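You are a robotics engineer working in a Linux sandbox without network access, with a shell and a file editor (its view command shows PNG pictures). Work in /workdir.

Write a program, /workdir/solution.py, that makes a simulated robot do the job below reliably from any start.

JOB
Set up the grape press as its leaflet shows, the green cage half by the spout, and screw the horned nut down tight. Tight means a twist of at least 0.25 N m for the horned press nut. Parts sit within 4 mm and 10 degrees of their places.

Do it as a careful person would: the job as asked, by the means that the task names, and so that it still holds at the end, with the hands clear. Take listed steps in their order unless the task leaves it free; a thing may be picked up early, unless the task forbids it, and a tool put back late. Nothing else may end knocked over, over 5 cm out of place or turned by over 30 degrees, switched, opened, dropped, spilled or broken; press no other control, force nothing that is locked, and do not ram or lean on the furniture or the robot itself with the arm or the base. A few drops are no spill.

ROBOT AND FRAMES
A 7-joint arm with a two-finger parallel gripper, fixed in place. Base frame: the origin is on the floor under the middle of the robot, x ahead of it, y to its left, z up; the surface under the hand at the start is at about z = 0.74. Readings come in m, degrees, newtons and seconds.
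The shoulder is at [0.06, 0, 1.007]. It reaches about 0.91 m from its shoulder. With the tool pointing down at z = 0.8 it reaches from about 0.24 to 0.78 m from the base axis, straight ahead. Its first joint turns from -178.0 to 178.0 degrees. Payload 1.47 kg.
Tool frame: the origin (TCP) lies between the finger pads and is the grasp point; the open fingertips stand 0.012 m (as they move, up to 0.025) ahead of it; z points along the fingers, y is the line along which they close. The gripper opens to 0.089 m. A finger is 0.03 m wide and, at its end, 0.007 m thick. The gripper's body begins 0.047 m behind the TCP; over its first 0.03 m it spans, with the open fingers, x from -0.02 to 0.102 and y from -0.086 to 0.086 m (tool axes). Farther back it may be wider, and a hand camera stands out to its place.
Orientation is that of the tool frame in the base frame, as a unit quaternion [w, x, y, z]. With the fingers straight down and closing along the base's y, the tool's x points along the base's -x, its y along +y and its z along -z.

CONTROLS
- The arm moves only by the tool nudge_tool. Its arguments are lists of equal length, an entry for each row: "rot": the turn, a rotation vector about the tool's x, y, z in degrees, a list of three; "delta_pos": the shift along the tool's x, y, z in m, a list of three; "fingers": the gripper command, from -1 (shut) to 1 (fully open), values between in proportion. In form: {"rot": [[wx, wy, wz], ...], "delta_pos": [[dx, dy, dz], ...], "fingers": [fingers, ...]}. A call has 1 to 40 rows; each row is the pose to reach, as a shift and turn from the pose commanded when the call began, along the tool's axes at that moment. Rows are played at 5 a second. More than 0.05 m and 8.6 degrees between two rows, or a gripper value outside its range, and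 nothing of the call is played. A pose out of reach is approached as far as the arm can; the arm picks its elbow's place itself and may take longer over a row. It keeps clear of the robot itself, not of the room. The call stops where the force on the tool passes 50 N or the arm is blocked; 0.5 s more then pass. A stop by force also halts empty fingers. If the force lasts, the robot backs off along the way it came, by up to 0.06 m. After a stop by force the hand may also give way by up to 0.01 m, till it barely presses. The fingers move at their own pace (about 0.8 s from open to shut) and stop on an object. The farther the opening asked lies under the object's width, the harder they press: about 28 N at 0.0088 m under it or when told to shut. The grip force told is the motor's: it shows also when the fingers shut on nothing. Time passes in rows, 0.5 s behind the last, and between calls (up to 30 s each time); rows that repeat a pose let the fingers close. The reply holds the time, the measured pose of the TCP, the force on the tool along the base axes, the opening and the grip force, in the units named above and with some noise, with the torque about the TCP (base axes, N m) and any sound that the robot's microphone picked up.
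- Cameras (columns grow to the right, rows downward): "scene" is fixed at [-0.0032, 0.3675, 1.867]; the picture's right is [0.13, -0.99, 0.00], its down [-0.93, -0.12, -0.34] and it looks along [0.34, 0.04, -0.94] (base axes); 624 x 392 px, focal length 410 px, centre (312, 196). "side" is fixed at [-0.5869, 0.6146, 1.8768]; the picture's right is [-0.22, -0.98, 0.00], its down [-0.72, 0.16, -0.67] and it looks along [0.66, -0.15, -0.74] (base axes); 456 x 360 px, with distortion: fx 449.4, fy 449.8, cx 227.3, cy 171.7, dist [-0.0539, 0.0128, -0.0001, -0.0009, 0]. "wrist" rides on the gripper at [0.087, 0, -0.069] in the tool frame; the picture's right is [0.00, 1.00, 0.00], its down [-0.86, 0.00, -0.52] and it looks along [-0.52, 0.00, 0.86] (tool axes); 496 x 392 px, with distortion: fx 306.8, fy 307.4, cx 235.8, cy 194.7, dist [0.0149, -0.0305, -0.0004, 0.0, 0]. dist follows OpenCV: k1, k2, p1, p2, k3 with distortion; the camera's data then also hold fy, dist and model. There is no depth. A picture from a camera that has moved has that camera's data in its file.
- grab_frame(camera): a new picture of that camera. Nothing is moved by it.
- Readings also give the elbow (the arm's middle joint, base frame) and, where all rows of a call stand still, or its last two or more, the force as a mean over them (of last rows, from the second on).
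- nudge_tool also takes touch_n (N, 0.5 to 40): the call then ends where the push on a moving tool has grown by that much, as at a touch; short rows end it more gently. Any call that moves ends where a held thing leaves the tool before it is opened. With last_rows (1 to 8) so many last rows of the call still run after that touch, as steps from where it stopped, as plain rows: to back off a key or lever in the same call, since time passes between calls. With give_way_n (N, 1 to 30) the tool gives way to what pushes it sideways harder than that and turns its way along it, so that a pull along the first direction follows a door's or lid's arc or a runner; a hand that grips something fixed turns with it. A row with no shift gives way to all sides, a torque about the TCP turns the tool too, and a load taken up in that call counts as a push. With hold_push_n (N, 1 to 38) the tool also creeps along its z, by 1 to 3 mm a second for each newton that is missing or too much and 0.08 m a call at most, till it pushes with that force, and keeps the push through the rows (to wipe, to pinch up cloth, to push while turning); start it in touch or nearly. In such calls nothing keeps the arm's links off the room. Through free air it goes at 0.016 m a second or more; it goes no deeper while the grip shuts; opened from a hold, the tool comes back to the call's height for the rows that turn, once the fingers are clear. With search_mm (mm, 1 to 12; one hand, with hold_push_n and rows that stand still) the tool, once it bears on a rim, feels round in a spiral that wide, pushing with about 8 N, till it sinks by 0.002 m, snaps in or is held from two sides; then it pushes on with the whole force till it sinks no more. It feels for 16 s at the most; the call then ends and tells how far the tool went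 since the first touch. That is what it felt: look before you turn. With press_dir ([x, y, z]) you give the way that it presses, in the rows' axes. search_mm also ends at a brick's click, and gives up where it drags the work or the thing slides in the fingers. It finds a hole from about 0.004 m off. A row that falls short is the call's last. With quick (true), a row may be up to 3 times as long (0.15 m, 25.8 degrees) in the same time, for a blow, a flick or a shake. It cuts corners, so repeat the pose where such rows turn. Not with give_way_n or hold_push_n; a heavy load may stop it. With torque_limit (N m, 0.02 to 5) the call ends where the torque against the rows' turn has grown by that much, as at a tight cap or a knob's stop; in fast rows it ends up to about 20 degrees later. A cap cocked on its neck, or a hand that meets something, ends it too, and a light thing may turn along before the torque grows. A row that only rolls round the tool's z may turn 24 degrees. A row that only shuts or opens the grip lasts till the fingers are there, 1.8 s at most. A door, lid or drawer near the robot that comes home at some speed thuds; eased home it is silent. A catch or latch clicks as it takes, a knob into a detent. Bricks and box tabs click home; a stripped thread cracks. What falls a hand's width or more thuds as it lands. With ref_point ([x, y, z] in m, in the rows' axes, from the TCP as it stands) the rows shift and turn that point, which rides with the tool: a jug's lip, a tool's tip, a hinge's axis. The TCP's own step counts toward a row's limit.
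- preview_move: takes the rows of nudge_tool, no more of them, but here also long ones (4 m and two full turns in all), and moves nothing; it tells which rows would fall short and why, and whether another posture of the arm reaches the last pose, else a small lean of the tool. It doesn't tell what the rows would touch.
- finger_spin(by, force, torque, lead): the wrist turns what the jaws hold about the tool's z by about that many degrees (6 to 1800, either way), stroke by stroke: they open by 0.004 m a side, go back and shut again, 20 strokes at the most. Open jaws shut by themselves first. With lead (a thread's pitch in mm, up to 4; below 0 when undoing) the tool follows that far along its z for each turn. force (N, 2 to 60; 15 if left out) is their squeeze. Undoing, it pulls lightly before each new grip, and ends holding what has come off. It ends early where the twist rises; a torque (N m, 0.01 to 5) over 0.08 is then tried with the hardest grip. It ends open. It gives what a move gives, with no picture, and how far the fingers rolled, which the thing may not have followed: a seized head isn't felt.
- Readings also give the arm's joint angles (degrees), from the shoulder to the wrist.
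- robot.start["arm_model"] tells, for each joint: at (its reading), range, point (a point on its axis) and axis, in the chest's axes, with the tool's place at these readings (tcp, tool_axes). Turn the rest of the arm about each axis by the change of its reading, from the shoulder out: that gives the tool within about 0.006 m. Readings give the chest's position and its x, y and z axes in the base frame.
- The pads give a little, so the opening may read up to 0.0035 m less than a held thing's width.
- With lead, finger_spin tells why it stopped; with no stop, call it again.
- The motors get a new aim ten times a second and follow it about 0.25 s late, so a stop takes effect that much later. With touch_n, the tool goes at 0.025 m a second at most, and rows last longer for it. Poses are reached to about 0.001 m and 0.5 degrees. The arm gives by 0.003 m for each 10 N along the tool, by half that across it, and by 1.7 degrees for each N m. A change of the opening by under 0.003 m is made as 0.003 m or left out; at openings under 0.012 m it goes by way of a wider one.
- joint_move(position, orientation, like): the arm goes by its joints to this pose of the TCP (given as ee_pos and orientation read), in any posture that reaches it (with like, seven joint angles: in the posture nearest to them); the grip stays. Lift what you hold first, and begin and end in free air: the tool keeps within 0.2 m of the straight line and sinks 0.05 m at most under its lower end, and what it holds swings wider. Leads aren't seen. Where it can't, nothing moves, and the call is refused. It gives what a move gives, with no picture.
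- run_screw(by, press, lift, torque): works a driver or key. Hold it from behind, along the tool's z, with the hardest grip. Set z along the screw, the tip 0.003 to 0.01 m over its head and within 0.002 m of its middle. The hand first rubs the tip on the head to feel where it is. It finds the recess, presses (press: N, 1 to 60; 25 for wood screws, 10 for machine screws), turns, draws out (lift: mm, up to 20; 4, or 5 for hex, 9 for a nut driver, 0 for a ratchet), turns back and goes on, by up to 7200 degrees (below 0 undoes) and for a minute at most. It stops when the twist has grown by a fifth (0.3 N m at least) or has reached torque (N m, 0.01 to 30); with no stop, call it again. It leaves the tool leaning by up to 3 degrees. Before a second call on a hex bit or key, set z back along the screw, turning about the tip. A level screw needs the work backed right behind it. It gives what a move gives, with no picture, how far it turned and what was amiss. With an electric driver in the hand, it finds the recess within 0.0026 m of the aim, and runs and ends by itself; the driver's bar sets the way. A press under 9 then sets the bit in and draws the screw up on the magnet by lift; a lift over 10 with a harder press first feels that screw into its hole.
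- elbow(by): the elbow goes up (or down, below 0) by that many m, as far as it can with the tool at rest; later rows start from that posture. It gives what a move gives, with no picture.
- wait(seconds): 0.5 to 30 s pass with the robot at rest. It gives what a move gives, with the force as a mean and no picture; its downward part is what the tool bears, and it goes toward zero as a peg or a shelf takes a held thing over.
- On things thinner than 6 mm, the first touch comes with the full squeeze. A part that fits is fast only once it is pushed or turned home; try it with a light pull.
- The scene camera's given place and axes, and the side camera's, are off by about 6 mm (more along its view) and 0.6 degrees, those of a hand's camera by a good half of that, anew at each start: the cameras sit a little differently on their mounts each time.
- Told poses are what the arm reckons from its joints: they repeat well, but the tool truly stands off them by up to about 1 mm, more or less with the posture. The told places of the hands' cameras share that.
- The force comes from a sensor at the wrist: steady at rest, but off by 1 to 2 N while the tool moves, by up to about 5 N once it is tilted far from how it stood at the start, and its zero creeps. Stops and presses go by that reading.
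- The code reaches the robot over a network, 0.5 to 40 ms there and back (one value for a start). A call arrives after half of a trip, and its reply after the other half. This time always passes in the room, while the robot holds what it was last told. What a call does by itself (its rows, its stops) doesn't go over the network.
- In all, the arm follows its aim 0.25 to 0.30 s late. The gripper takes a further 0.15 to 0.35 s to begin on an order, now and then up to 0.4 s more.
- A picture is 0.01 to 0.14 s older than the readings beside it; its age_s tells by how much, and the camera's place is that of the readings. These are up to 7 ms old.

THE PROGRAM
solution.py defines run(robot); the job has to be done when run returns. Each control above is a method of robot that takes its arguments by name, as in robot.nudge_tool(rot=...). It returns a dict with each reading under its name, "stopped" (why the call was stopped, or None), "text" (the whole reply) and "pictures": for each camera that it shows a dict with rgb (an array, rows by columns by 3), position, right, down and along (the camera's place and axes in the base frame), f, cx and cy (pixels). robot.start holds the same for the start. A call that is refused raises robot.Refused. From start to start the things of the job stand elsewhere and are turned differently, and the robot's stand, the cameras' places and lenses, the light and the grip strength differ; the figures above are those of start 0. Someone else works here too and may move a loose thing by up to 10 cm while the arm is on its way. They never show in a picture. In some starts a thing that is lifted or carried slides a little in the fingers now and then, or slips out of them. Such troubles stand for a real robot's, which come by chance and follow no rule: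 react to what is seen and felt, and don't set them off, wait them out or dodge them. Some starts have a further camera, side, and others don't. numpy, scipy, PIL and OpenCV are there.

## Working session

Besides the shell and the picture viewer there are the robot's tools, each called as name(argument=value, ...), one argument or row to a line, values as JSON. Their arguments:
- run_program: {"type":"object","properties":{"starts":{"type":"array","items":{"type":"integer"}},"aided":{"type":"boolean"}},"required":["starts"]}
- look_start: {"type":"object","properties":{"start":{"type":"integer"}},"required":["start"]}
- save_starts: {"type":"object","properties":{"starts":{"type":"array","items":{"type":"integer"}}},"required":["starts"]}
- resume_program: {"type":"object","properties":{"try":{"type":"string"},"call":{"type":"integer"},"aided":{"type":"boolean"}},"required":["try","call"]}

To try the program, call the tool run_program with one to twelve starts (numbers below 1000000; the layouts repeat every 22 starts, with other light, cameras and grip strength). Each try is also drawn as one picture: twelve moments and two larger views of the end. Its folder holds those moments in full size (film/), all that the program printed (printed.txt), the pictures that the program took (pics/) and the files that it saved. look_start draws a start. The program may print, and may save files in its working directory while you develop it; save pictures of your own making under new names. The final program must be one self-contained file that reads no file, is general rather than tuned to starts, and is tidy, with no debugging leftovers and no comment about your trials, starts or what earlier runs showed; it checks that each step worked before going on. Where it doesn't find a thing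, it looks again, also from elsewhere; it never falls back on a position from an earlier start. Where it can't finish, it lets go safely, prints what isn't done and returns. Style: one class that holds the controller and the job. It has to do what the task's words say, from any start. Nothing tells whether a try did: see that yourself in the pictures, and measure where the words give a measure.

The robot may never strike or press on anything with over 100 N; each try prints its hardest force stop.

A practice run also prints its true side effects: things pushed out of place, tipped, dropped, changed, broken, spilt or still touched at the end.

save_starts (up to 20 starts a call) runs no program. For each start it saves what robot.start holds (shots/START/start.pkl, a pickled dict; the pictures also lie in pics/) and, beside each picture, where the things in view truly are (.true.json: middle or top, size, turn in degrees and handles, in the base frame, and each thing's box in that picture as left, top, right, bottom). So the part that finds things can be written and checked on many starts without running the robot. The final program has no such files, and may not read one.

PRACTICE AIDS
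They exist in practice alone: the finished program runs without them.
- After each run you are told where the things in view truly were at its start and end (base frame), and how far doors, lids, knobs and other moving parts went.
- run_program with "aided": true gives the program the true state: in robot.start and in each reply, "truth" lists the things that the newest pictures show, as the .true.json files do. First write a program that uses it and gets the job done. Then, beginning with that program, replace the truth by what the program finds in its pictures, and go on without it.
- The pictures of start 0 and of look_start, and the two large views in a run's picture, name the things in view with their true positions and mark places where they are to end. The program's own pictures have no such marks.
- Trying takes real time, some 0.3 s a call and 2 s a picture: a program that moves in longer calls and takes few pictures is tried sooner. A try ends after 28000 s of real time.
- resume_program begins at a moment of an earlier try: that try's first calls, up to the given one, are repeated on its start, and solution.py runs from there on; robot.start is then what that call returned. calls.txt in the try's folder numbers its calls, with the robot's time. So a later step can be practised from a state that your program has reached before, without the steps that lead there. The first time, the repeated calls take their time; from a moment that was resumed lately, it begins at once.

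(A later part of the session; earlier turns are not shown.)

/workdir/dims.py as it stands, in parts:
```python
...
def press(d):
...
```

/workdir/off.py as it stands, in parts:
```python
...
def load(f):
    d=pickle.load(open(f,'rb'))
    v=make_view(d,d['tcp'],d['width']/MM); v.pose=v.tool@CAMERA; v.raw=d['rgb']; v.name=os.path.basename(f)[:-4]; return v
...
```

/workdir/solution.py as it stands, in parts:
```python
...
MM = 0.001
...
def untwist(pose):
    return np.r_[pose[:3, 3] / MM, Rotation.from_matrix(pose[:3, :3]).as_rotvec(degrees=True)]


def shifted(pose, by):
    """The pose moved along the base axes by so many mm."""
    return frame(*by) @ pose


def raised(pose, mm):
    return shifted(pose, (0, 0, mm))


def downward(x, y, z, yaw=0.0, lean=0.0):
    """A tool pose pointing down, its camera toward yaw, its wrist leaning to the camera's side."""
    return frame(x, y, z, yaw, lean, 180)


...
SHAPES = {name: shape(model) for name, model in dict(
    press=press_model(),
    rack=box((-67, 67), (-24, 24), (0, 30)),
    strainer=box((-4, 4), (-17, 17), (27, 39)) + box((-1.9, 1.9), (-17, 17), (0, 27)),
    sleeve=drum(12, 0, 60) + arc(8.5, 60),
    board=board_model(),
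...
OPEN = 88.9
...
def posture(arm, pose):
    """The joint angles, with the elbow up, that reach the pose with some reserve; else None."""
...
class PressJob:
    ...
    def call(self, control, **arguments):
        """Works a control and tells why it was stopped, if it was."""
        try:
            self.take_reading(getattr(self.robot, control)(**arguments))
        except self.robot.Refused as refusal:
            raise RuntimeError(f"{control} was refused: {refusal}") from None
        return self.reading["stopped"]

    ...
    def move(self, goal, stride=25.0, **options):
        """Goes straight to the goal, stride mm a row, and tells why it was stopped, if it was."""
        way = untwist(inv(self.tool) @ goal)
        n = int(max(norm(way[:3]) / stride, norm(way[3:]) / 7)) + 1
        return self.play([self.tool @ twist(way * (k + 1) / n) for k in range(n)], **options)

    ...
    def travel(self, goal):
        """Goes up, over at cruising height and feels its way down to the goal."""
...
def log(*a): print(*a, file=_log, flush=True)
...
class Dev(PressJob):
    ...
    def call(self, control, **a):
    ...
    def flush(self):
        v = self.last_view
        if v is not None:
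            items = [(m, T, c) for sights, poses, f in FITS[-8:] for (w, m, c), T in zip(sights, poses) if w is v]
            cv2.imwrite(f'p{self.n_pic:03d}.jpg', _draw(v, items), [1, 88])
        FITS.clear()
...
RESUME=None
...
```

```bash
cd /workdir && cat src/d_plan.py src/e_job.py src/z_dev.py
```

```text
# ---------------------------------------------------------------- the leaflet's steps and the grips

def step(label, name, x=0.0, y=0.0, z=FLOOR, yaw=0.0, entry=0.0, aside=0.0):
    """A part's seat in the press's frame. entry: how far above the seat it begins to go in;
    aside: how far out along its own x it comes down before it slides home."""
    return Bag(label=label, name=name, seat=frame(x, y, z, yaw), entry=entry, aside=aside)


BOARD_TOP = FLOOR + 14
PLATE_SEAT = BOARD_TOP + 3 * 24
STEPS = [
    step("strainer in the spout", "strainer", x=118.05, entry=15),
    step("sleeve on the spindle", "sleeve", entry=SPINDLE_TOP - FLOOR),
    step("back board", "board", yaw=180, aside=4),
    step("front board", "board", aside=4),
    *[step(f"block of layer {layer + 1}", "block", *polar(27, side + 90 * layer)[0, :2],
           z=BOARD_TOP + 24 * layer, yaw=90 * layer) for layer in range(3) for side in (90, 270)],
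    step("black cage half", "black", yaw=180),
    step("green cage half", "green"),
    step("first pin", "pin", y=96, z=FLOOR + 18.4, entry=46.6),
    step("second pin", "pin", y=-96, z=FLOOR + 18.4, entry=46.6),
    step("pressure plate", "plate", z=PLATE_SEAT, yaw=90, entry=SPINDLE_TOP - PLATE_SEAT),
    step("thrust ring", "ring", z=PLATE_SEAT + 20, entry=SPINDLE_TOP - PLATE_SEAT - 20),
    step("horned nut", "nut", z=SPINDLE_TOP),
]


def grip(point, width, yaw, depth, lean=0.0, side=0.0, cost=0.0):
    """A way to hold a part: its point lies between the pads, depth behind their ends and side
    toward the camera. tool and pads are poses in the part's frame."""
    pads = downward(*point, yaw, lean)
    return Bag(tool=pads @ frame(-side, 0, depth - fingertip(width)), pads=pads, width=width,
               cost=cost + abs(lean) / 30)


def grips(name):
    """The ways to hold this part, each with a cost."""
    around, both = range(0, 360, 15), (0, 180)
    if name == "strainer":
        return [grip((0, 0, 33), 8, yaw + 90, 10) for yaw in both]
    if name == "sleeve":
        return [grip((0, 0, 50), 24, yaw, 9, lean, -4) for yaw in around for lean in (28, 33)]
    if name == "board":
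        return [grip((42, 0, 29.5), 17.6, yaw, 13 - abs(lean) / 6, lean, cost=abs(wrap(yaw)) / 90)
                for yaw in around for lean in (8, 16, -10, -20, -30, -38)]
    if name == "block":
        return [grip((*polar(out, yaw)[0, :2], 20), 24, yaw, depth - 4, lean, cost=(14 - depth) / 4)
                for yaw in both for out, lean in ((40, 0), (36, 8), (30, 16), (40, -15))
                for depth in (14, 11, 8)]
    if name in ("green", "black"):
        return [grip((*polar(76.5, a)[0, :2], 72), 11, a + 90 + yaw, 12, lean, cost=abs(a) / 18)
                for a in (0, 9, -9, 27, -27, 45, -45) for yaw in both
                for lean in (0, -15, 15, -30, 30)]
    if name == "pin":
        return [grip((0, 0, 71), 16, yaw, 7) for yaw in around]
    if name == "plate":
        return [grip((0, 0, 5), 48, yaw, 3.5) for yaw in both]
    if name == "ring":
        return [grip((0, 0, 5), 36, yaw, 3.5) for yaw in around]
    return [grip((0, 0, 12), 38, yaw, 9.5) for yaw in both]


def turns(name):
    """The turns about its own axis that leave a part looking the same."""
    return range(0, 360, KINDS[name].period or 15)


# ---------------------------------------------------------------- the controller and the job

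CRUISE = 235    # mm over the table at which the hand and its load clear everything
TIGHT = 0.45    # N m


class PressJob:
    def __init__(self, robot):
        self.robot = robot
        self.arm = arm_from(robot.start)
        self.take_reading(robot.start)
        self.fingers = OPEN     # the opening asked, in mm
        self.mount = CAMERA     # the wrist camera in the tool frame
        self.table = 0.74
        self.press = None
        self.things = []        # all that is known to stand on the table or in the press
        self.held = None

    # ------------------------------------------------------------ moving

    def take_reading(self, reply):
        self.reading = reply
        self.width = reply["gripper_width"] / MM
        self.tool = np.eye(4)
        self.tool[:3, :3] = Rotation.from_quat(np.roll(reply["orientation"], -1)).as_matrix()
        self.tool[:3, 3] = reply["ee_pos"]

    def call(self, control, **arguments):
        """Works a control and tells why it was stopped, if it was."""
        try:
            self.take_reading(getattr(self.robot, control)(**arguments))
        except self.robot.Refused as refusal:
            raise RuntimeError(f"{control} was refused: {refusal}") from None
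        return self.reading["stopped"]

    def play(self, poses, **options):
        """Plays tool poses as rows, counted from where the tool stands."""
        origin = self.tool
        for first in range(0, len(poses), 40):
            rows = np.array([untwist(inv(origin) @ pose) for pose in poses[first:first + 40]])
            stopped = self.call("nudge_tool", rot=rows[:, 3:].tolist(),
                                delta_pos=(rows[:, :3] * MM).tolist(),
                                fingers=[float(2 * self.fingers / OPEN - 1)] * len(rows), **options)
            if stopped:
                return stopped
            origin = poses[first + len(rows) - 1]
        return None

    def move(self, goal, stride=25.0, **options):
        """Goes straight to the goal, stride mm a row, and tells why it was stopped, if it was."""
        way = untwist(inv(self.tool) @ goal)
        n = int(max(norm(way[:3]) / stride, norm(way[3:]) / 7)) + 1
        return self.play([self.tool @ twist(way * (k + 1) / n) for k in range(n)], **options)

    def go(self, goal, stride=25.0, **options):
        """Like move, but the way has to be free."""
        stopped = self.move(goal, stride, **options)
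        if stopped or norm(self.tool[:3, 3] - goal[:3, 3]) > 6 * MM:
            raise RuntimeError(f"the hand did not get to its place ({stopped or 'out of reach'})")

    def set_fingers(self, opening):
        self.fingers = min(opening, OPEN)
        self.play([self.tool] * 4)

    def hand_points(self, pose, opening):
        return apply(pose, hand_shape(round(opening)).points)

    def load_points(self, pose):
        """Points on the hand and on what it holds, with the tool at this pose."""
        points = self.hand_points(pose, self.width)
        if self.held:
            points = np.r_[points, apply(pose @ self.held.in_hand, self.held.shape.points)]
        return points

    def aloft(self, pose):
        """The pose at cruising height over this one, drawn toward the robot if it has to be."""
        lowest = (self.load_points(pose)[:, 2].min() - self.table) / MM
        inward = polar(1, bearing(self.arm, pose[:3, 3]) + 180)[0]
        for pull in (*range(0, 200, 20), -30, -60):
            high = shifted(pose, inward * pull + (0, 0, max(0, CRUISE - lowest)))
            if posture(self.arm, high) is not None:
                return high
        return raised(pose, max(0, CRUISE - lowest))

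    def rise(self):
        high = self.aloft(self.tool)
        climb = (high[2, 3] - self.tool[2, 3]) / MM
        if climb > 5:
            self.go(high)

    def travel(self, goal):
        """Goes up, over at cruising height and feels its way down to the goal."""
        self.rise()
        high = self.aloft(goal)
        angles = posture(self.arm, high)
        if angles is None:
            raise RuntimeError("a place is out of reach")
        stopped = self.call("joint_move", position=high[:3, 3].tolist(), like=angles.tolist(),
                            orientation=np.roll(Rotation.from_matrix(high[:3, :3]).as_quat(), 1).tolist())
        if stopped:
            raise RuntimeError(f"the arm was stopped on its way ({stopped})")
        if high[2, 3] > goal[2, 3] + MM:
            self.go(goal, touch_n=10)

    # ------------------------------------------------------------ seeing

    def snap(self):
        self.call("wait", seconds=0.5)
        picture = self.robot.grab_frame(camera="wrist")["pictures"]["wrist"]
        view = make_view(picture, self.reading["ee_pos"], self.width)
        view.pose = view.tool @ self.mount
        return view

    def look_at(self, place, distance=0.36, turn=0, leans=(-31, -20, -10, 0, -42)):
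        """Takes a picture of a place from above; gives a list of the one view, or an empty one."""
        for lean in leans:
            pose = downward(0, 0, 0, bearing(self.arm, place) + turn, lean)
            camera = pose @ CAMERA
            pose[:3, 3] = place - camera[:3, 2] * distance - camera[:3, 3]
            angles = posture(self.arm, pose)
            if angles is not None and angles[3] < 152:
                self.travel(pose)
                return [self.snap()]
        return []

    def add(self, name, pose, model=None, loose=True):
        thing = Bag(name=name, pose=pose, shape=model or SHAPES[name], loose=loose)
        self.things.append(thing)
        return thing

    def forget(self, thing):
        self.things = self.others(thing)

    def others(self, thing):
        return [other for other in self.things if other is not thing]

    def find_press(self):
        """Takes hints from the fixed cameras, then looks along the table until the press shows."""
        hints = [candidates("press", [make_view(picture)], self.table, 1)[0]
                 for name, picture in self.robot.start["pictures"].items() if name != "wrist"]
        places = [pose[:3, 3] for _, pose in sorted(hints, key=lambda hint: -hint[0])]
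        start = bearing(self.arm, self.tool[:3, 3])
        places += list(polar(0.55, start + np.array([0, 35, -35, 70, -70, 105, -105]), self.table,
                             self.arm.points[0]))
        for place in places:
            for _ in range(2):
                views = self.look_at(place, 0.45)
                if not views:
                    break
                likeness, pose = candidates("press", views, self.table, 1)[0]
                centred = norm(pose[:3, 3] - place) < 0.06
                if likeness > 1.3 and centred:
                    return pose, views
                if centred or likeness < 0.6:
                    break
                place = pose[:3, 3]
        raise RuntimeError("the press base was not found")

    def calibrate(self, press, views):
        """Finds the press and the wrist camera's true mount together, from views all round."""
        for turn, lean in ((-140, 0), (-60, -35), (20, 0), (80, -31), (150, -10)):
            views += self.look_at(press[:3, 3] + (0, 0, 0.05), 0.33, turn, (lean, lean - 12))
        steady = Bag(**{**vars(views[0]), "tool": None, "tone": np.mean([v.tone for v in views], 0)})
        fingers = (steady, OPEN_FINGERS, [])
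        fit = fit_edges([fingers], lambda x: [inv(CAMERA @ twist(x))], [4, 4, 4, 0, 0, 0],
                        (24, 16, 10, 6, 4, 3, 2))
        mount = CAMERA @ twist(fit.x)
        views[0].pose = views[0].tool @ mount
        press = fit_part("press", press, views[:1], [], [8, 8, 4, 0, 0, 3], (8, 6, 4, 3, 2)).pose
        trusted = views
        for slack, reaches in ((0.1, (10, 8, 6, 4, 3, 2)), (0.4, (4, 3, 2)), (0.4, (3, 2, 2))):
            def poses(x):
                camera = mount @ twist(x[6:12])
                cameras = [shifted(view.tool @ camera, error)
                           for view, error in zip(trusted, x[12:].reshape(-1, 3))]
                return [inv(camera)] + [inv(pose) @ press @ twist(x[:6]) for pose in cameras]

            spread = [6, 6, 6, 0, 0, 3] + [2] * 3 + [0.5] * 3 + [slack] * 3 * len(trusted)
            fit = fit_edges([fingers] + [(view, SHAPES["press"], []) for view in trusted],
                            poses, spread, reaches)
            press, mount = press @ twist(fit.x[:6]), mount @ twist(fit.x[6:12])
            good = fit.support[1:] > max(0.45, 0.7 * fit.support[1:].max())
            trusted = views if len(trusted) < len(views) else [v for v, ok in zip(views, good) if ok]
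        if good.sum() < 4:
            raise RuntimeError("the pictures of the press base do not agree")
        self.mount, self.table = mount, press[2, 3]
        self.press = self.add("press", press, loose=False)
        for view in views:
            view.pose = view.tool @ mount
        return views

    def missing(self):
        known = [thing.name for thing in self.things]
        return [name for name, part in KINDS.items() if known.count(name) < part.count]

    def refit(self, thing, views, slack=2.0):
        """Fits a standing part to the views."""
        tilt = 2 if thing.name in ("pin", "strainer") else 0
        spread = [slack, slack, 0.4, tilt, tilt, slack if KINDS[thing.name].period else 0]
        return fit_part(thing.name, thing.pose, views, self.others(thing), spread)

    def detect(self, views):
        """Adds the parts that are missing so far and show in the views."""
        for name in self.missing():
            part, found = KINDS[name], []
            for likeness, pose in candidates(name, views, self.table, part.count + 3):
                if likeness < part.proof - 0.9:
                    continue
                starts = (0, 18, -18) if name in ("green", "black") else (0,)
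                fit = max((self.refit(Bag(name=name, pose=pose @ frame(yaw=yaw)), views, 3)
                           for yaw in starts), key=lambda fit: fit.mean)
                if len(starts) == 1 or (greenness(fit.pose, views) > 0.25) == (name == "green"):
                    found.append((likeness + fit.mean, fit.pose))
            core = np.vstack([(body.points + body.middle) / 2 for body in SHAPES[name].bodies])
            for proof, pose in sorted(found, key=lambda item: -item[0]):
                rivals = [thing for thing in self.things if thing.name != "rack"
                          or name not in ("pin", "strainer")]
                free = gap(apply(pose, core), rivals, overhangs=True) > 0
                if proof > part.proof and free and name in self.missing():
                    self.add(name, pose, loose=name != "rack")

    def survey(self, views):
        """Looks over the table round the press until every part is found."""
        first = [(120, -330), (-70, -330), (-90, -170), (130, -90), (140, 110), (-20, 190),
                 (-50, 350), (130, 330)]
        further = [(200, 0), (40, 500), (-180, 330), (-200, 0), (-200, -330), (40, -500)]
        for spots in (first, further):
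            for x, y in spots:
                views += self.look_at(apply(self.press.pose, (x * MM, y * MM, 0)))
            if not any(thing.name == "leaflet" for thing in self.things):
                sheet = leaflet_shape(views, self.press.pose)
                if sheet:
                    self.add("leaflet", self.press.pose, sheet, loose=False)
            self.detect(views)
            if not self.missing():
                return

    # ------------------------------------------------------------ planning

    def room(self, pose, opening, things):
        """The hand's clearance in mm at this pose and all the way up from it."""
        points = self.hand_points(pose, opening)
        if points[:, 2].min() < self.table + 0.8 * MM:
            return -1.0
        return gap(points, things, 6.0)

    def pick_plan(self, thing, way):
        """How to take the thing with this grip: the tool's pose, the opening and a cost."""
        pose, others = thing.pose @ way.tool, self.others(thing)
        if posture(self.arm, pose) is None or posture(self.arm, raised(pose, 95)) is None:
            return None
        options = []
        for play in (7, 4.5, 2.5):
            clear = min(self.room(pose, way.width + 2 * play, others),
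                        self.room(pose, way.width, others))
            options.append((min(clear, play), play))
            if clear >= play:
                break
        clear, play = max(options)
        if clear < 0.5:
            return None
        return Bag(thing=thing, way=way, pose=pose, opening=way.width + 2 * play,
                   cost=way.cost + 6 / clear)

    def place_plan(self, name, way, seat, others):
        """How to bring a part that is held with this grip to the seat: its pose there and a cost."""
        options = []
        for turn in turns(name):
            pose = seat @ frame(yaw=turn)
            angles = posture(self.arm, pose @ way.tool)
            if angles is None:
                continue
            for fudge in self.fudges(name, way, pose):
                clear = self.room(fudge @ way.tool, way.width + 4, others)
                if clear >= 0.5:
                    off = norm(untwist(inv(pose) @ fudge)) / 3
                    options.append(Bag(pose=fudge, cost=6 / clear + off + abs(angles[6]) / 200))
        return min(options, key=lambda option: option.cost, default=None)

    def fudges(self, name, way, pose):
        """Poses at or close by the seat: a block may have to leave room for the inner finger."""
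        if name != "block":
            return [pose]
        outward = np.sign(apply(inv(pose), self.press.pose[:3, 3])[1]) * -1
        end = np.sign(way.pads[0, 3])
        return [pose @ frame(0, outward * out, 0, outward * end * yaw)
                for out, yaw in ((0, 0), (0.7, 2), (1.2, 3), (1.8, 4))]

    def plan(self, task):
        """The cheapest way to take one of the loose parts of this kind to the seat."""
        seat, plans = self.press.pose @ task.seat, []
        for way in grips(task.name):
            place = self.place_plan(task.name, way, seat, self.things)
            for thing in self.things if place else []:
                pick = thing.name == task.name and thing.loose and self.pick_plan(thing, way)
                if pick:
                    pick.cost += place.cost
                    pick.seat = place.pose
                    plans.append(pick)
        return min(plans, key=lambda plan: plan.cost, default=None)

    # ------------------------------------------------------------ handling

    def hover(self, pose, things):
        """The lowest of a few heights over the pose at which the open hand has room."""
        for height in (95, 130, 170):
            if gap(self.hand_points(raised(pose, height), OPEN), things) > 12:
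                break
        return raised(pose, height)

    def grasp(self, plan):
        """Looks at the part from close by and takes it."""
        thing, way = plan.thing, plan.way
        self.travel(self.hover(plan.pose, self.things))
        self.set_fingers(OPEN)
        fit = self.refit(thing, [self.snap()])
        if fit.mean < 0.3:
            raise RuntimeError(f"the {thing.name} is not where it was")
        thing.pose = fit.pose
        pose = level(thing.pose, way.pads) @ way.tool
        self.set_fingers(plan.opening)
        self.go(raised(pose, 30), touch_n=6)
        self.go(pose, 2.5, touch_n=5)
        self.set_fingers(0)
        if not -4 < self.width - way.width < 3:
            raise RuntimeError(f"the fingers closed to {self.width:.0f} mm on the {thing.name}")
        slip = untwist(inv(self.tool @ inv(way.tool) @ way.pads) @ thing.pose @ way.pads)
        thing.in_hand = inv(way.tool) @ way.pads @ twist(slip * [1, 0, 1, 0, 1, 0]) @ inv(way.pads)
        thing.way = way
        self.held = thing
        self.forget(thing)

    def lift(self):
        """Lifts the held part, sliding it out first if it lies under the basin's rim."""
        self.go(raised(self.tool, 3), 1.5)
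        outline_points = apply(self.tool @ self.held.in_hand, self.held.shape.edges[:, :3])
        if self.held.name in ("board", "block", "plate", "ring", "nut") and gap(outline_points, [self.press]) < 2:
            ways = [polar(r, a)[0] for r in range(4, 60, 4) for a in range(0, 360, 20)]
            for way in ways:
                if gap(outline_points + way * MM, self.things) > 3:
                    self.go(shifted(self.tool, way), 3, touch_n=6)
                    break
        self.go(raised(self.tool, 45), 8)
        self.go(raised(self.tool, 45))

    def inspect(self, target):
        """Finds the held part and the target in one picture; gives the target's pose as seen."""
        thing, view = self.held, self.snap()
        back, pads = inv(view.pose), thing.way.pads
        covers = [(other.shape, back @ other.pose) for other in self.things]
        grip_pose = back @ view.tool @ thing.in_hand @ pads
        fit = fit_edges([(view, thing.shape, covers)], lambda x: [grip_pose @ twist(x) @ inv(pads)],
                        [1, 0.5, 1, 0.7, 1.5, 0.7], (8, 6, 4, 3, 2, 2))
        thing.in_hand = thing.in_hand @ pads @ twist(fit.x) @ inv(pads)
        thing.pose = view.tool @ thing.in_hand
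        return fit_part(target.name, target.pose, [view], self.others(target) + [thing],
                        [0.7, 0.7, 0.4, 0, 0, 0], (3, 2, 2)).pose

    def put(self, task, seat):
        """Brings the held part over its seat, lines it up by sight and sets it in."""
        thing = self.held
        local = inv(self.press.pose) @ seat
        self.travel(self.aloft(raised(seat, task.entry + 10) @ frame(task.aside) @ inv(thing.in_hand)))
        self.inspect(self.press)
        self.go(raised(seat, task.entry + 8) @ frame(task.aside) @ inv(thing.in_hand), touch_n=6)
        seat = self.inspect(self.press) @ local
        goal = seat @ inv(thing.in_hand)
        start = seat @ frame(task.aside) @ inv(thing.in_hand)
        self.go(raised(start, task.entry + 3), 2)
        self.go(raised(start, task.entry + 2), 2)
        if task.aside:
            self.go(raised(goal, 2), 1.5, touch_n=5)
        if task.entry:
            self.move(raised(goal, task.entry - 6), 0.7, touch_n=5)
            self.move(raised(goal, 4), 3, touch_n=8)
        self.move(raised(goal, -2), 0.6, touch_n=3)
        if self.tool[2, 3] - goal[2, 3] > 2 * MM:
            raise RuntimeError(f"the {thing.name} did not go down to its seat")

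    def release(self):
        thing, self.held = self.held, None
        thing.pose = self.tool @ thing.in_hand
        play = max((min(self.room(self.tool, thing.way.width + 2 * play, self.things), play), play)
                   for play in (2, 3.5, 6))[1]
        self.set_fingers(thing.way.width + 2 * play)
        self.things.append(thing)
        self.go(raised(self.tool, 25), 5)
        self.go(self.hover(raised(self.tool, -25), self.things))
        self.set_fingers(OPEN)
        return thing

    def fit_in(self, task):
        plan = self.plan(task)
        if plan is None:
            raise RuntimeError(f"no way was found to take the {task.name}")
        self.grasp(plan)
        self.lift()
        self.put(task, plan.seat)
        thing = self.release()
        thing.loose = False
        thing.pose = level(thing.pose, thing.way.pads)
        thing.pose[2, 3] = plan.seat[2, 3]
        thing.pose = self.refit(thing, [self.snap()]).pose

    def run(self):
        self.survey(self.calibrate(*self.find_press()))
        for task in STEPS:
            self.fit_in(task)


def run(robot):
    PressJob(robot).run()


# ======== development wrapper (not part of the final program) ========
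import pickle, time, os, traceback
np.set_printoptions(suppress=True, linewidth=200, precision=2)
_log = open('log.txt', 'w')
def log(*a): print(*a, file=_log, flush=True)
_fit_edges = fit_edges
FITS = []
def fit_edges(sights, poses, spread, reaches=(6, 4, 3, 2, 2)):
    f = _fit_edges(sights, poses, spread, reaches)
    FITS.append((sights, poses(f.x), f))
    return f
def _name(model):
    return next((k for k, v in SHAPES.items() if v is model), '?')
def _draw(view, items, f=2):
    im = (255 * (view.raw[..., ::-1] / 255.) ** 0.75).astype(np.uint8)
    im = cv2.resize(im, None, fx=f, fy=f, interpolation=cv2.INTER_CUBIC)
    for s, T, o in items:
        e = visible_edges(view, s, T, o)
        if not len(e): continue
        uv, n, off, w = search_edges(view, e, T, 2)
        for p, a, b in zip(uv, off, w):
            cv2.circle(im, tuple(int(round(c * 16)) for c in (p + .5) * f - .5), 14, (0, 255, 0) if abs(a) < 0.9 and b > 0.4 else (255, 0, 255), -1, cv2.LINE_AA, 4)
    return im
_make_view = make_view
def make_view(picture, tcp=None, opening=None):
    v = _make_view(picture, tcp, opening); v.raw = picture['rgb']; v.picture = dict(picture); return v

class Dev(PressJob):
    n_calls = 0; n_pic = 0; last_view = None
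    def rel(self, T):
        P = self.press.pose if self.press else np.eye(4)
        U = inv(P) @ T
        return f"{U[:3,3]/MM} {Rotation.from_matrix(U[:3,:3]).as_euler('ZYX',degrees=True).round(1)}"
    def call(self, control, **a):
        try:
            s = super().call(control, **a)
        finally:
            self.n_calls += 1
        r = self.reading
        opt = {k: v for k, v in a.items() if k not in ('rot', 'delta_pos', 'fingers', 'position', 'orientation', 'like', 'seconds')}
        if control != 'wait' or s:
            log(f"  {self.n_calls} {control[:5]}{len(a.get('rot',[]))} t{r['time_s']} {self.rel(self.tool)} F{r['contact_force']} M{r['moment']} w{self.width:.1f} j7 {r['joint angles'][6]}", opt or '', ('STOP ' + s) if s else '')
        return s
    def flush(self):
        v = self.last_view
        if v is not None:
            items = [(m, T, c) for sights, poses, f in FITS[-8:] for (w, m, c), T in zip(sights, poses) if w is v]
            cv2.imwrite(f'p{self.n_pic:03d}.jpg', _draw(v, items), [1, 88])
        FITS.clear()
    def snap(self):
        self.flush()
        v = super().snap(); self.n_calls += 1; self.n_pic += 1; self.last_view = v
        state = dict(v.picture, tcp=self.reading['ee_pos'], q=self.reading['orientation'], width=self.reading['gripper_width'], mount=self.mount,
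                     things=[(t.name, t.pose) for t in self.things], held=self.held and (self.held.name, self.held.in_hand, self.held.way.pads))
        pickle.dump(state, open(f'p{self.n_pic:03d}.pkl', 'wb'))
        log(f'  pic {self.n_pic}')
        return v
    def state(self):
        return dict(fingers=self.fingers, mount=self.mount, table=self.table, press=self.press, things=self.things, held=self.held, n_calls=self.n_calls, n_pic=self.n_pic)

def _wrap(name, quiet=False):
    inner = getattr(PressJob, name)
    def outer(self, *a, **k):
        t = time.process_time(); n = len(FITS)
        if not quiet: log(f'> {name}', *[getattr(x, 'label', getattr(x, 'name', '')) for x in a])
        try:
            r = inner(self, *a, **k)
        except RuntimeError as e:
            log(f'! {name}: {e}'); raise
        REPORT.get(name, lambda *x: None)(self, a, r)
        if time.process_time() - t > 3 and name not in ('fit_in',): log(f'  ({name} took {time.process_time()-t:.1f}s cpu)')
        return r
    setattr(Dev, name, outer)
def _fits(n): return ' | '.join(f'{_name(s[0][1])} {f.mean:.2f} n{f.count.sum()} {f.x[:6]}' for s, p, f in FITS[-n:])
def _things(self):
    for t in self.things: log('   ', t.name, self.rel(t.pose), 'loose' if t.loose else '')
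REPORT = dict(
    calibrate=lambda s, a, r: log('  press', s.press.pose[:3, 3] / MM, heading(s.press.pose[:, 0]).round(2), 'mount', untwist(inv(CAMERA) @ s.mount), FITS[-1][2].support),
    survey=lambda s, a, r: (_things(s), log('  missing', s.missing())),
    plan=lambda s, a, r: log('  plan', r and f'{r.thing.name} {s.rel(r.thing.pose)} pads {untwist(r.way.pads)[:3]} {Rotation.from_matrix(r.way.pads[:3,:3]).as_euler("ZYX",degrees=True)[:2]} open {r.opening} cost {r.cost:.1f} seat {s.rel(r.seat)}'),
    inspect=lambda s, a, r: log('  fits', _fits(2), '-> held', s.rel(s.held.pose)),
    refit=lambda s, a, r: len(a[1]) == 1 and log('  refit', _fits(1), '->', s.rel(r.pose)),
)
for _n in ('calibrate', 'survey', 'plan', 'grasp', 'lift', 'put', 'release', 'fit_in'): _wrap(_n)
for _n in ('inspect', 'refit'): _wrap(_n, True)

def run(robot):
    job = Dev(robot)
    try:
        if RESUME:
            vars(job).update(pickle.loads(RESUME)); first = FIRST
            for t in job.things:
                if t.name in SHAPES: t.shape = SHAPES[t.name]
        else:
            job.survey(job.calibrate(*job.find_press())); first = 0
        for k, task in enumerate(STEPS):
            if k < first: continue
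            if k >= LAST: break
            log(f'=== step {k} after call {job.n_calls}')
            pickle.dump(job.state(), open(f'state{k}.pk', 'wb'))
            job.fit_in(task)
        log(f'=== step {LAST} after call {job.n_calls}')
        pickle.dump(job.state(), open(f'state{LAST}.pk', 'wb'))
    except RuntimeError as e:
        print('failed:', e)
    finally:
        job.flush()
```

```bash
cd /workdir && ls runs runs/011_start7 && cut -c1-230 runs/011_start7/log.txt | grep -v "joint0\|  pic"; cat off.py; cat shots/7/*/*scene*.true.json 2>/dev/null | head -c 300; ls shots/7 shots/7/*
```

```text
runs:
003_start0
004_start8
005_start7
006_start7
007_start7
008_start8
009_start0
009_start1
009_start10
009_start2
009_start3
009_start4
009_start5
009_start6
009_start7
009_start8
009_start9
010_start8
011_start7

runs/011_start7:
calls.txt
film
film.png
log.txt
p001.jpg
p001.pkl
p002.jpg
p002.pkl
p003.jpg
p003.pkl
p004.jpg
p004.pkl
p005.jpg
p005.pkl
p006.jpg
p006.pkl
p007.jpg
p007.pkl
p008.jpg
p008.pkl
p009.jpg
p009.pkl
p010.jpg
p010.pkl
p011.jpg
p011.pkl
p012.jpg
p012.pkl
p013.jpg
p013.pkl
p014.jpg
p014.pkl
p015.jpg
p015.pkl
p016.jpg
p016.pkl
p017.jpg
p017.pkl
pics
printed.txt
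solution.py
state0.pk
> calibrate  
  press [529.3   -0.04 740.14] -179.93 mount [-1.15  0.16 -1.82  0.13  0.34  0.34] [0.97 0.9  0.79 0.89 0.85 0.87 0.81]
> survey 
    press [-0.  0.  0.] [0. 0. 0.] 
    leaflet [-0.  0.  0.] [0. 0. 0.] 
    green [  14.01 -245.78    0.18] [-10.   0.   0.] loose
    black [-123.65 -219.36    0.  ] [-5.5  0.   0. ] loose
    board [-88.67 405.    -0.2 ] [-174.4    0.     0. ] loose
    board [-48.67 156.88  -0.28] [179.9   0.    0. ] loose
    block [ 19.91 320.71   0.1 ] [179.6   0.    0. ] loose
    block [ 70.96 382.11  -0.06] [-174.7    0.     0. ] loose
    block [125.42 456.81   0.3 ] [-142.9    0.     0. ] loose
    block [128.83 138.71  -0.04] [-23.   0.   0.] loose
    block [ 41.22 198.68   0.17] [-178.1    0.     0. ] loose
    block [ 61.4  260.89   0.18] [-167.1    0.     0. ] loose
    rack [175.14 298.93   0.54] [-90.2   0.    0. ] 
    plate [ 198.6  -205.38    0.31] [-99.1   0.    0. ] loose
    nut [ 157.5  -336.77    0.18] [-96.3   0.    0. ] loose
    strainer [175.02 346.37  16.05] [-89.1   0.7  -1.6] loose
    pin [174.15 294.44   0.03] [179.9  -0.3  -1.2] loose
    pin [175.86 252.29   0.02] [179.9   0.5  -0.4] loose
    ring [114.16 -72.97   0.01] [179.9   0.    0. ] loose
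    sleeve [221.    94.9    0.07] [179.9   0.    0. ] loose
  missing []
  (survey took 30.4s cpu)
=== step 0 after call 42
> fit_in strainer in the spout
> plan strainer in the spout
  plan strainer [175.02 346.37  16.05] [-89.1   0.7  -1.6] pads [ 0.  0. 33.] [90.  0.] open 22 cost 2.4 seat [118.05   0.    36.2 ] [0. 0. 0.]
> grasp 
  44 nudge4 t105.1 [176.65 345.13 158.46] [   1.1    1.5 -179.6] F[-0.2, 0.0, 0.0] M[-0.01, -0.03, 0.0] w88.9 j7 128.0 {'touch_n': 10} 
  45 nudge4 t106.4 [176.65 345.03 158.76] [   1.1    1.5 -179.6] F[-0.1, 0.0, -0.1] M[0.01, -0.02, -0.01] w88.9 j7 128.0  
  refit strainer 0.41 n67 [ 0.83 -0.81  0.01  0.67  0.72 -0.33] -> [174.22 345.53  16.07] [-89.5   1.4  -1. ]
  48 nudge4 t109.7 [176.65 345.03 158.76] [   0.7    1.6 -179.5] F[-0.1, -0.2, -0.1] M[0.04, -0.03, -0.01] w22.4 j7 128.3  
  49 nudge3 t112.8 [175.65 344.93  93.96] [  0.7   0.  179.8] F[-0.1, 0.3, 0.2] M[-0.04, -0.02, -0.02] w22.4 j7 129.5 {'touch_n': 6} 
  50 nudge13 t116.0 [173.85 345.14  64.36] [   0.3   -0.1 -179.5] F[-0.3, 0.4, 0.3] M[-0.06, -0.04, -0.01] w22.4 j7 131.1 {'touch_n': 5} 
  51 nudge4 t117.9 [173.95 345.14  64.16] [   0.3   -0.1 -179.5] F[-0.3, 0.4, 0.3] M[-0.05, -0.04, -0.01] w8.0 j7 131.1  
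> lift
  52 nudge2 t118.9 [173.65 345.14  67.46] [   0.3   -0.1 -179.5] F[-0.7, 0.2, 0.0] M[-0.03, -0.11, -0.01] w8.0 j7 131.0  
  53 nudge6 t120.6 [173.85 345.14 112.06] [   0.3   -0.3 -179.9] F[-0.1, 0.0, -0.5] M[0.01, -0.02, -0.01] w8.0 j7 130.7  
  54 nudge2 t121.6 [173.65 345.24 157.36] [   0.3   -0.3 -179.8] F[0.1, 0.1, -0.3] M[-0.02, 0.0, -0.01] w8.0 j7 130.6  
> put strainer in the spout 
  55 nudge6 t123.3 [175.45 345.03 282.26] [   0.3   -0.3 -179.9] F[-0.1, -0.2, -0.6] M[0.05, 0.0, -0.01] w8.0 j7 130.5  
  fits strainer 0.42 n46 [-0.28  0.26 -0.2  -0.13  0.19  0.25] | press 0.83 n742 [-0.13 -0.17 -0.67  0.    0.    0.  ] -> held [117.86  -0.44 234.98] [-0.3 -0.3  0.2]
  59 nudge8 t133.9 [118.1   -0.79 107.36] [  90.4   -0.9 -179.8] F[-0.1, 0.5, -0.1] M[-0.09, -0.01, -0.02] w8.0 j7 90.7 {'touch_n': 6} 
  fits strainer 0.43 n49 [ 1.17 -0.19  0.98  0.13 -0.91 -0.05] | press 0.70 n291 [-0.35  0.03 -0.04  0.    0.    0.  ] -> held [118.09   0.6   58.6 ] [ 0.3  0.1 -0.9]
  62 nudge3 t136.1 [117.6   -2.29 102.96] [  89.9   -1.6 -180. ] F[-0.2, 0.2, -0.2] M[-0.05, -0.03, -0.01] w8.0 j7 92.5  
  63 nudge1 t136.9 [117.4   -2.69 101.76] [  90.4   -1.9 -179.8] F[0.0, 0.3, 0.1] M[-0.05, -0.03, -0.01] w8.0 j7 92.7  
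  64 nudge12 t139.8 [117.2   -1.29  94.06] [ 89.9  -1.6 179.8] F[0.0, 0.4, 0.2] M[-0.06, -0.01, -0.01] w8.0 j7 92.5 {'touch_n': 5} 
  65 nudge2 t140.8 [118.1   -2.59  88.66] [  90.6   -2.1 -179.8] F[0.5, 0.2, -0.2] M[0.0, -0.05, -0.01] w8.0 j7 92.9 {'touch_n': 8} 
  66 nudge10 t142.0 [118.    -2.39  88.66] [ 90.6  -2.1 180. ] F[0.0, 0.1, 0.5] M[-0.01, -0.01, -0.01] w8.0 j7 92.9 {'touch_n': 3} STOP stopped in row 4: the force on the tool changed by as much as was asked; the commanded pose no
! put: the strainer did not go down to its seat
! fit_in: the strainer did not go down to its seat
import pickle,json,os,sys,time,glob
exec(open('src/a_geometry.py').read()+open('src/b_vision.py').read()+open('src/c_find.py').read())
np.set_printoptions(suppress=True,linewidth=170,precision=2)
def load(f):
    d=pickle.load(open(f,'rb'))
    v=make_view(d,d['tcp'],d['width']/MM); v.pose=v.tool@CAMERA; v.raw=d['rgb']; v.name=os.path.basename(f)[:-4]; return v
def draw(view, items, f=2, gamma=0.75):
    """items: (model, pose in camera, covers)"""
    im=(255*(view.raw[...,::-1]/255.)**gamma).astype(np.uint8)
    im=cv2.resize(im,None,fx=f,fy=f,interpolation=cv2.INTER_CUBIC)
    for s,T,o in items:
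        e=visible_edges(view,s,T,o)
        if not len(e): continue
        uv,n,off,w=search_edges(view,e,T,2)
        for p,a,b in zip(uv,off,w):
            cv2.circle(im,tuple(int(round(c*16)) for c in (p+.5)*f-.5),14,(0,255,0) if abs(a)<0.9 and b>0.4 else (255,0,255),-1,cv2.LINE_AA,4)
    cv2.putText(im,view.name,(4,16),0,0.6,(0,255,255),1)
    return im
def tile(ims,cols,out):
    ims=list(ims)
    while len(ims)%cols: ims.append(ims[0]*0)
    cv2.imwrite(out,np.vstack([np.hstack(ims[k:k+cols]) for k in range(0,len(ims),cols)]))
NAMES={'black-banded cage half':'black','green-banded cage half':'green','half-moon board':'board','press block':'block','spindle sleeve':'sleeve','red pressure plate':'plate','brass thrust ring':'ring','cage pin':'pin','brass spout strainer':'strainer'}
def true_pose(t):
    k=NAMES[t['name']]; c=np.array(t['centre'])/MM; z=t['foot_top_z'][0]/MM
    if k in('black','green'): return k,frame(c[0],c[1],z,t['yaw']-90)@frame(-37)
    if k=='board': return k,frame(c[0],c[1],z,t['yaw']+90)@frame(-34.5)
    return k,frame(c[0],c[1],z,t['yaw'])
def truth(s):
    out=[]
    for cam in ('scene','side','wrist'):
        for t in json.load(open(f'shots/{s%22}/pics/000_{cam}.true.json'))['things']:
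            if t['name'] in NAMES:
                k,T=true_pose(t)
                if not any(k==a and norm(T-b)<1e-6 for a,b in out): out.append((k,T))
    return out
{"time_s": 0.0, "things": [{"name": "black-banded cage half", "centre": [0.617, 0.223, 0.781], "size": [0.208, 0.09, 0.082], "yaw": -96.0, "tilt": 0, "foot_top_z": [0.74, 0.822], "box": [216, 72, 275, 123]}, {"name": "green-banded cage half", "centre": [0.48, 0.252, 0.781], "size": [0.208, 0.09, 0.0shots/7/start.pkl

shots/7:
pics
start.pkl

shots/7/pics:
000_scene.json
000_scene.png
000_scene.true.json
000_side.json
000_side.png
000_side.true.json
000_wrist.json
000_wrist.png
000_wrist.true.json
```

View /workdir/start0/pics/000_scene.png

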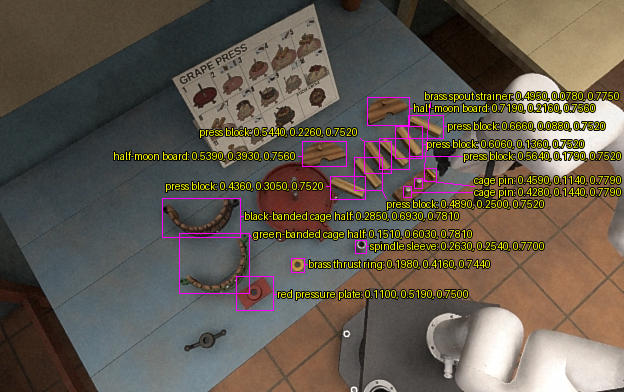

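```bash
cd /workdir && python3 -c "
import json
for t in json.load(open('shots/7/pics/000_scene.true.json'))['things']: print(t['name'],t['centre'],t['size'],t['yaw'],t['foot_top_z'])
"; python3 - <<'E'
import cv2,numpy as np
a=[cv2.imread(f'/workdir/runs/011_start7/p0{k}.jpg') for k in (15,16,17)]
print(a[0].shape)
cr=[x[300:784,250:750] for x in a]
cv2.imwrite('/workdir/v/a.png',np.hstack(cr))
E
```

```text
black-banded cage half [0.617, 0.223, 0.781] [0.208, 0.09, 0.082] -96.0 [0.74, 0.822]
green-banded cage half [0.48, 0.252, 0.781] [0.208, 0.09, 0.082] -100.0 [0.74, 0.822]
half-moon board [0.613, -0.157, 0.756] [0.136, 0.067, 0.033] -90.0 [0.74, 0.773]
half-moon board [0.654, -0.402, 0.756] [0.136, 0.067, 0.033] -84.0 [0.74, 0.773]
press block [0.401, -0.139, 0.752] [0.1, 0.024, 0.024] -23.0 [0.74, 0.764]
press block [0.489, -0.199, 0.752] [0.1, 0.024, 0.024] 2.0 [0.74, 0.764]
press block [0.469, -0.261, 0.752] [0.1, 0.024, 0.024] 13.0 [0.74, 0.764]
press block [0.51, -0.321, 0.752] [0.1, 0.024, 0.024] 0.0 [0.74, 0.764]
press block [0.459, -0.382, 0.752] [0.1, 0.024, 0.024] 5.0 [0.74, 0.764]
press block [0.405, -0.457, 0.752] [0.1, 0.024, 0.024] 37.0 [0.74, 0.764]
spindle sleeve [0.309, -0.095, 0.77] [0.024, 0.024, 0.06] -61.0 [0.74, 0.8]
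red pressure plate [0.332, 0.205, 0.75] [0.084, 0.048, 0.02] -99.0 [0.74, 0.76]
brass thrust ring [0.416, 0.073, 0.744] [0.036, 0.036, 0.009] -116.0 [0.74, 0.749]
cage pin [0.355, -0.251, 0.779] [0.016, 0.016, 0.077] -90.0 [0.74, 0.817]
cage pin [0.355, -0.294, 0.779] [0.016, 0.016, 0.077] -90.0 [0.74, 0.817]
brass spout strainer [0.355, -0.345, 0.775] [0.034, 0.008, 0.039] 0.0 [0.756, 0.795]
(784, 992, 3)
```

View /workdir/v/a.png

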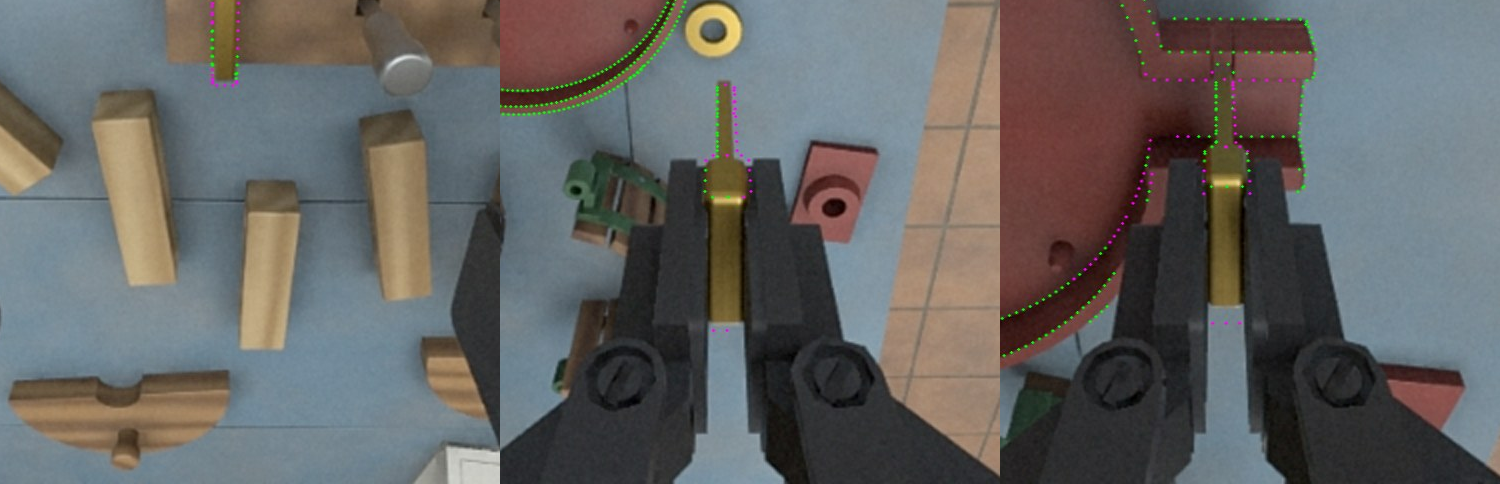

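```bash
cd /workdir && tail -5 runs/011_start7/calls.txt | cut -c1-400; cat > exp.py <<'E'
"""exp.py RUN step FILE : resume with an experiment function"""
import sys,pickle
src=''.join(open(f'/workdir/src/{n}.py').read() for n in ('a_geometry','b_vision','c_find','d_plan','e_job','z_dev'))
blob=open(f'/workdir/runs/{sys.argv[1]}/state{sys.argv[2]}.pk','rb').read()
print('resume at call',pickle.loads(blob)['n_calls'])
src+=f'\nRESUME={blob!r}\n'+open(sys.argv[3]).read()+'''
def run(robot):
    job = Dev(robot)
    vars(job).update(pickle.loads(RESUME))
    for t in job.things:
        if t.name in SHAPES: t.shape = SHAPES[t.name]
    try: experiment(job)
    except RuntimeError as e: print('failed:', e)
    finally: job.flush()
'''
open('/workdir/solution.py','w').write(src)
E
cat > x1.py <<'E'
def experiment(j):
    P=j.press.pose
    goal=P@downward(118,0,200,90)
    j.travel(goal)
    a=posture(j.arm,goal)
    j.call("joint_move", position=goal[:3, 3].tolist(), like=a.tolist(), orientation=np.roll(Rotation.from_matrix(goal[:3, :3]).as_quat(), 1).tolist())
    aim=goal
    def mv(d,n,hold=0,**o):
        nonlocal aim
        g=shifted(aim,d); w=untwist(inv(aim)@g)
        rows=np.array([w*(k+1)/n for k in range(n)]+[w]*hold)
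        PressJob.call(j,"nudge_tool",rot=rows[:,3:].tolist(),delta_pos=(rows[:,:3]*MM).tolist(),fingers=[1.]*len(rows),**o)
        aim=g
        e=np.r_[(j.tool[:3,3]-aim[:3,3])/MM,untwist(j.tool@inv(aim))[3:]]
        PressJob.call(j,'wait',seconds=0.5)
        e2=np.r_[(j.tool[:3,3]-aim[:3,3])/MM,untwist(j.tool@inv(aim))[3:]]
        log('EXP',d,n,hold,o,e.round(1),e2.round(1))
    mv((0,0,0),2)
    for k in range(4): mv((0,0,-5),3)
    for k in range(3): mv((0,0,-5),8,touch_n=5)
    for k in range(3): mv((0,0,-1),1)
    for k in range(4): mv((0.5,0,0),1)
    for k in range(4): mv((0,0.5,0),1)
    for k in range(4): mv((0,-0.5,0),1,3)
    for k in range(3): mv((0,0,-5),3,4)
    mv((0,0,40),3)
    mv((0,0,-40),3)
    mv((0,0,40),3,5)
    mv((0,0,-40),12,5)
    log(j.reading['text'])
    j.fingers=OPEN
    j.move(raised(j.tool,-120),2,touch_n=3)
    log(j.reading['text'])
E
python3 exp.py 011_start7 0 x1.py
```

```text
62 136.1 s nudge_tool
63 136.9 s nudge_tool
64 139.8 s nudge_tool
65 140.8 s nudge_tool
66 142.0 s nudge_tool
resume at call 42
```

resume_program(
  try="011_start7",
  call=42,
)

```text
start 7: the program ran to its end; ended at 155 s after 65 calls; force stops 0; side effects: none; picture: runs/012_start7/film.png
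truly, at the start (base frame, m): black-banded cage half middle [0.617, 0.223, 0.781], turned -96.0 degrees; green-banded cage half middle [0.48, 0.252, 0.781], turned -100.0 degrees; half-moon board middle [0.613, -0.157, 0.756], turned -90.0 degrees; half-moon board middle [0.654, -0.402, 0.756], turned -84.0 degrees; press block middle [0.401, -0.139, 0.752], turned -23.0 degrees; press block middle [0.489, -0.199, 0.752], turned 2.0 degrees; press block middle [0.469, -0.261, 0.752], turned 13.0 degrees; press block middle [0.51, -0.321, 0.752], turned 0.0 degrees; press block middle [0.459, -0.382, 0.752], turned 5.0 degrees; press block middle [0.405, -0.457, 0.752], turned 37.0 degrees; spindle sleeve middle [0.309, -0.095, 0.77], turned -61.0 degrees; red pressure plate middle [0.332, 0.205, 0.75], turned -99.0 degrees; brass thrust ring middle [0.416, 0.073, 0.744], turned -116.0 degrees; cage pin middle [0.355, -0.251, 0.779], turned -90.0 degrees; cage pin middle [0.355, -0.294, 0.779], turned -90.0 degrees; brass spout strainer middle [0.355, -0.345, 0.775], turned 0.0 degrees
truly, at the end (base frame, m): black-banded cage half middle [0.617, 0.223, 0.781], turned -96.0 degrees; green-banded cage half middle [0.48, 0.252, 0.781], turned -100.0 degrees; half-moon board middle [0.613, -0.157, 0.756], turned -90.0 degrees; half-moon board middle [0.654, -0.402, 0.756], turned -84.0 degrees; press block middle [0.401, -0.139, 0.752], turned -23.0 degrees; press block middle [0.489, -0.199, 0.752], turned 2.0 degrees; press block middle [0.469, -0.261, 0.752], turned 13.0 degrees; press block middle [0.51, -0.321, 0.752], turned 0.0 degrees; press block middle [0.459, -0.382, 0.752], turned 5.0 degrees; press block middle [0.405, -0.457, 0.752], turned 37.0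 degrees; spindle sleeve middle [0.309, -0.095, 0.77], turned -61.0 degrees; red pressure plate middle [0.332, 0.205, 0.75], turned -99.0 degrees; brass thrust ring middle [0.416, 0.073, 0.744], turned -116.0 degrees; cage pin middle [0.355, -0.251, 0.779], turned -90.0 degrees; cage pin middle [0.355, -0.294, 0.779], turned -90.0 degrees; brass spout strainer middle [0.355, -0.345, 0.775], turned 0.0 degrees
```

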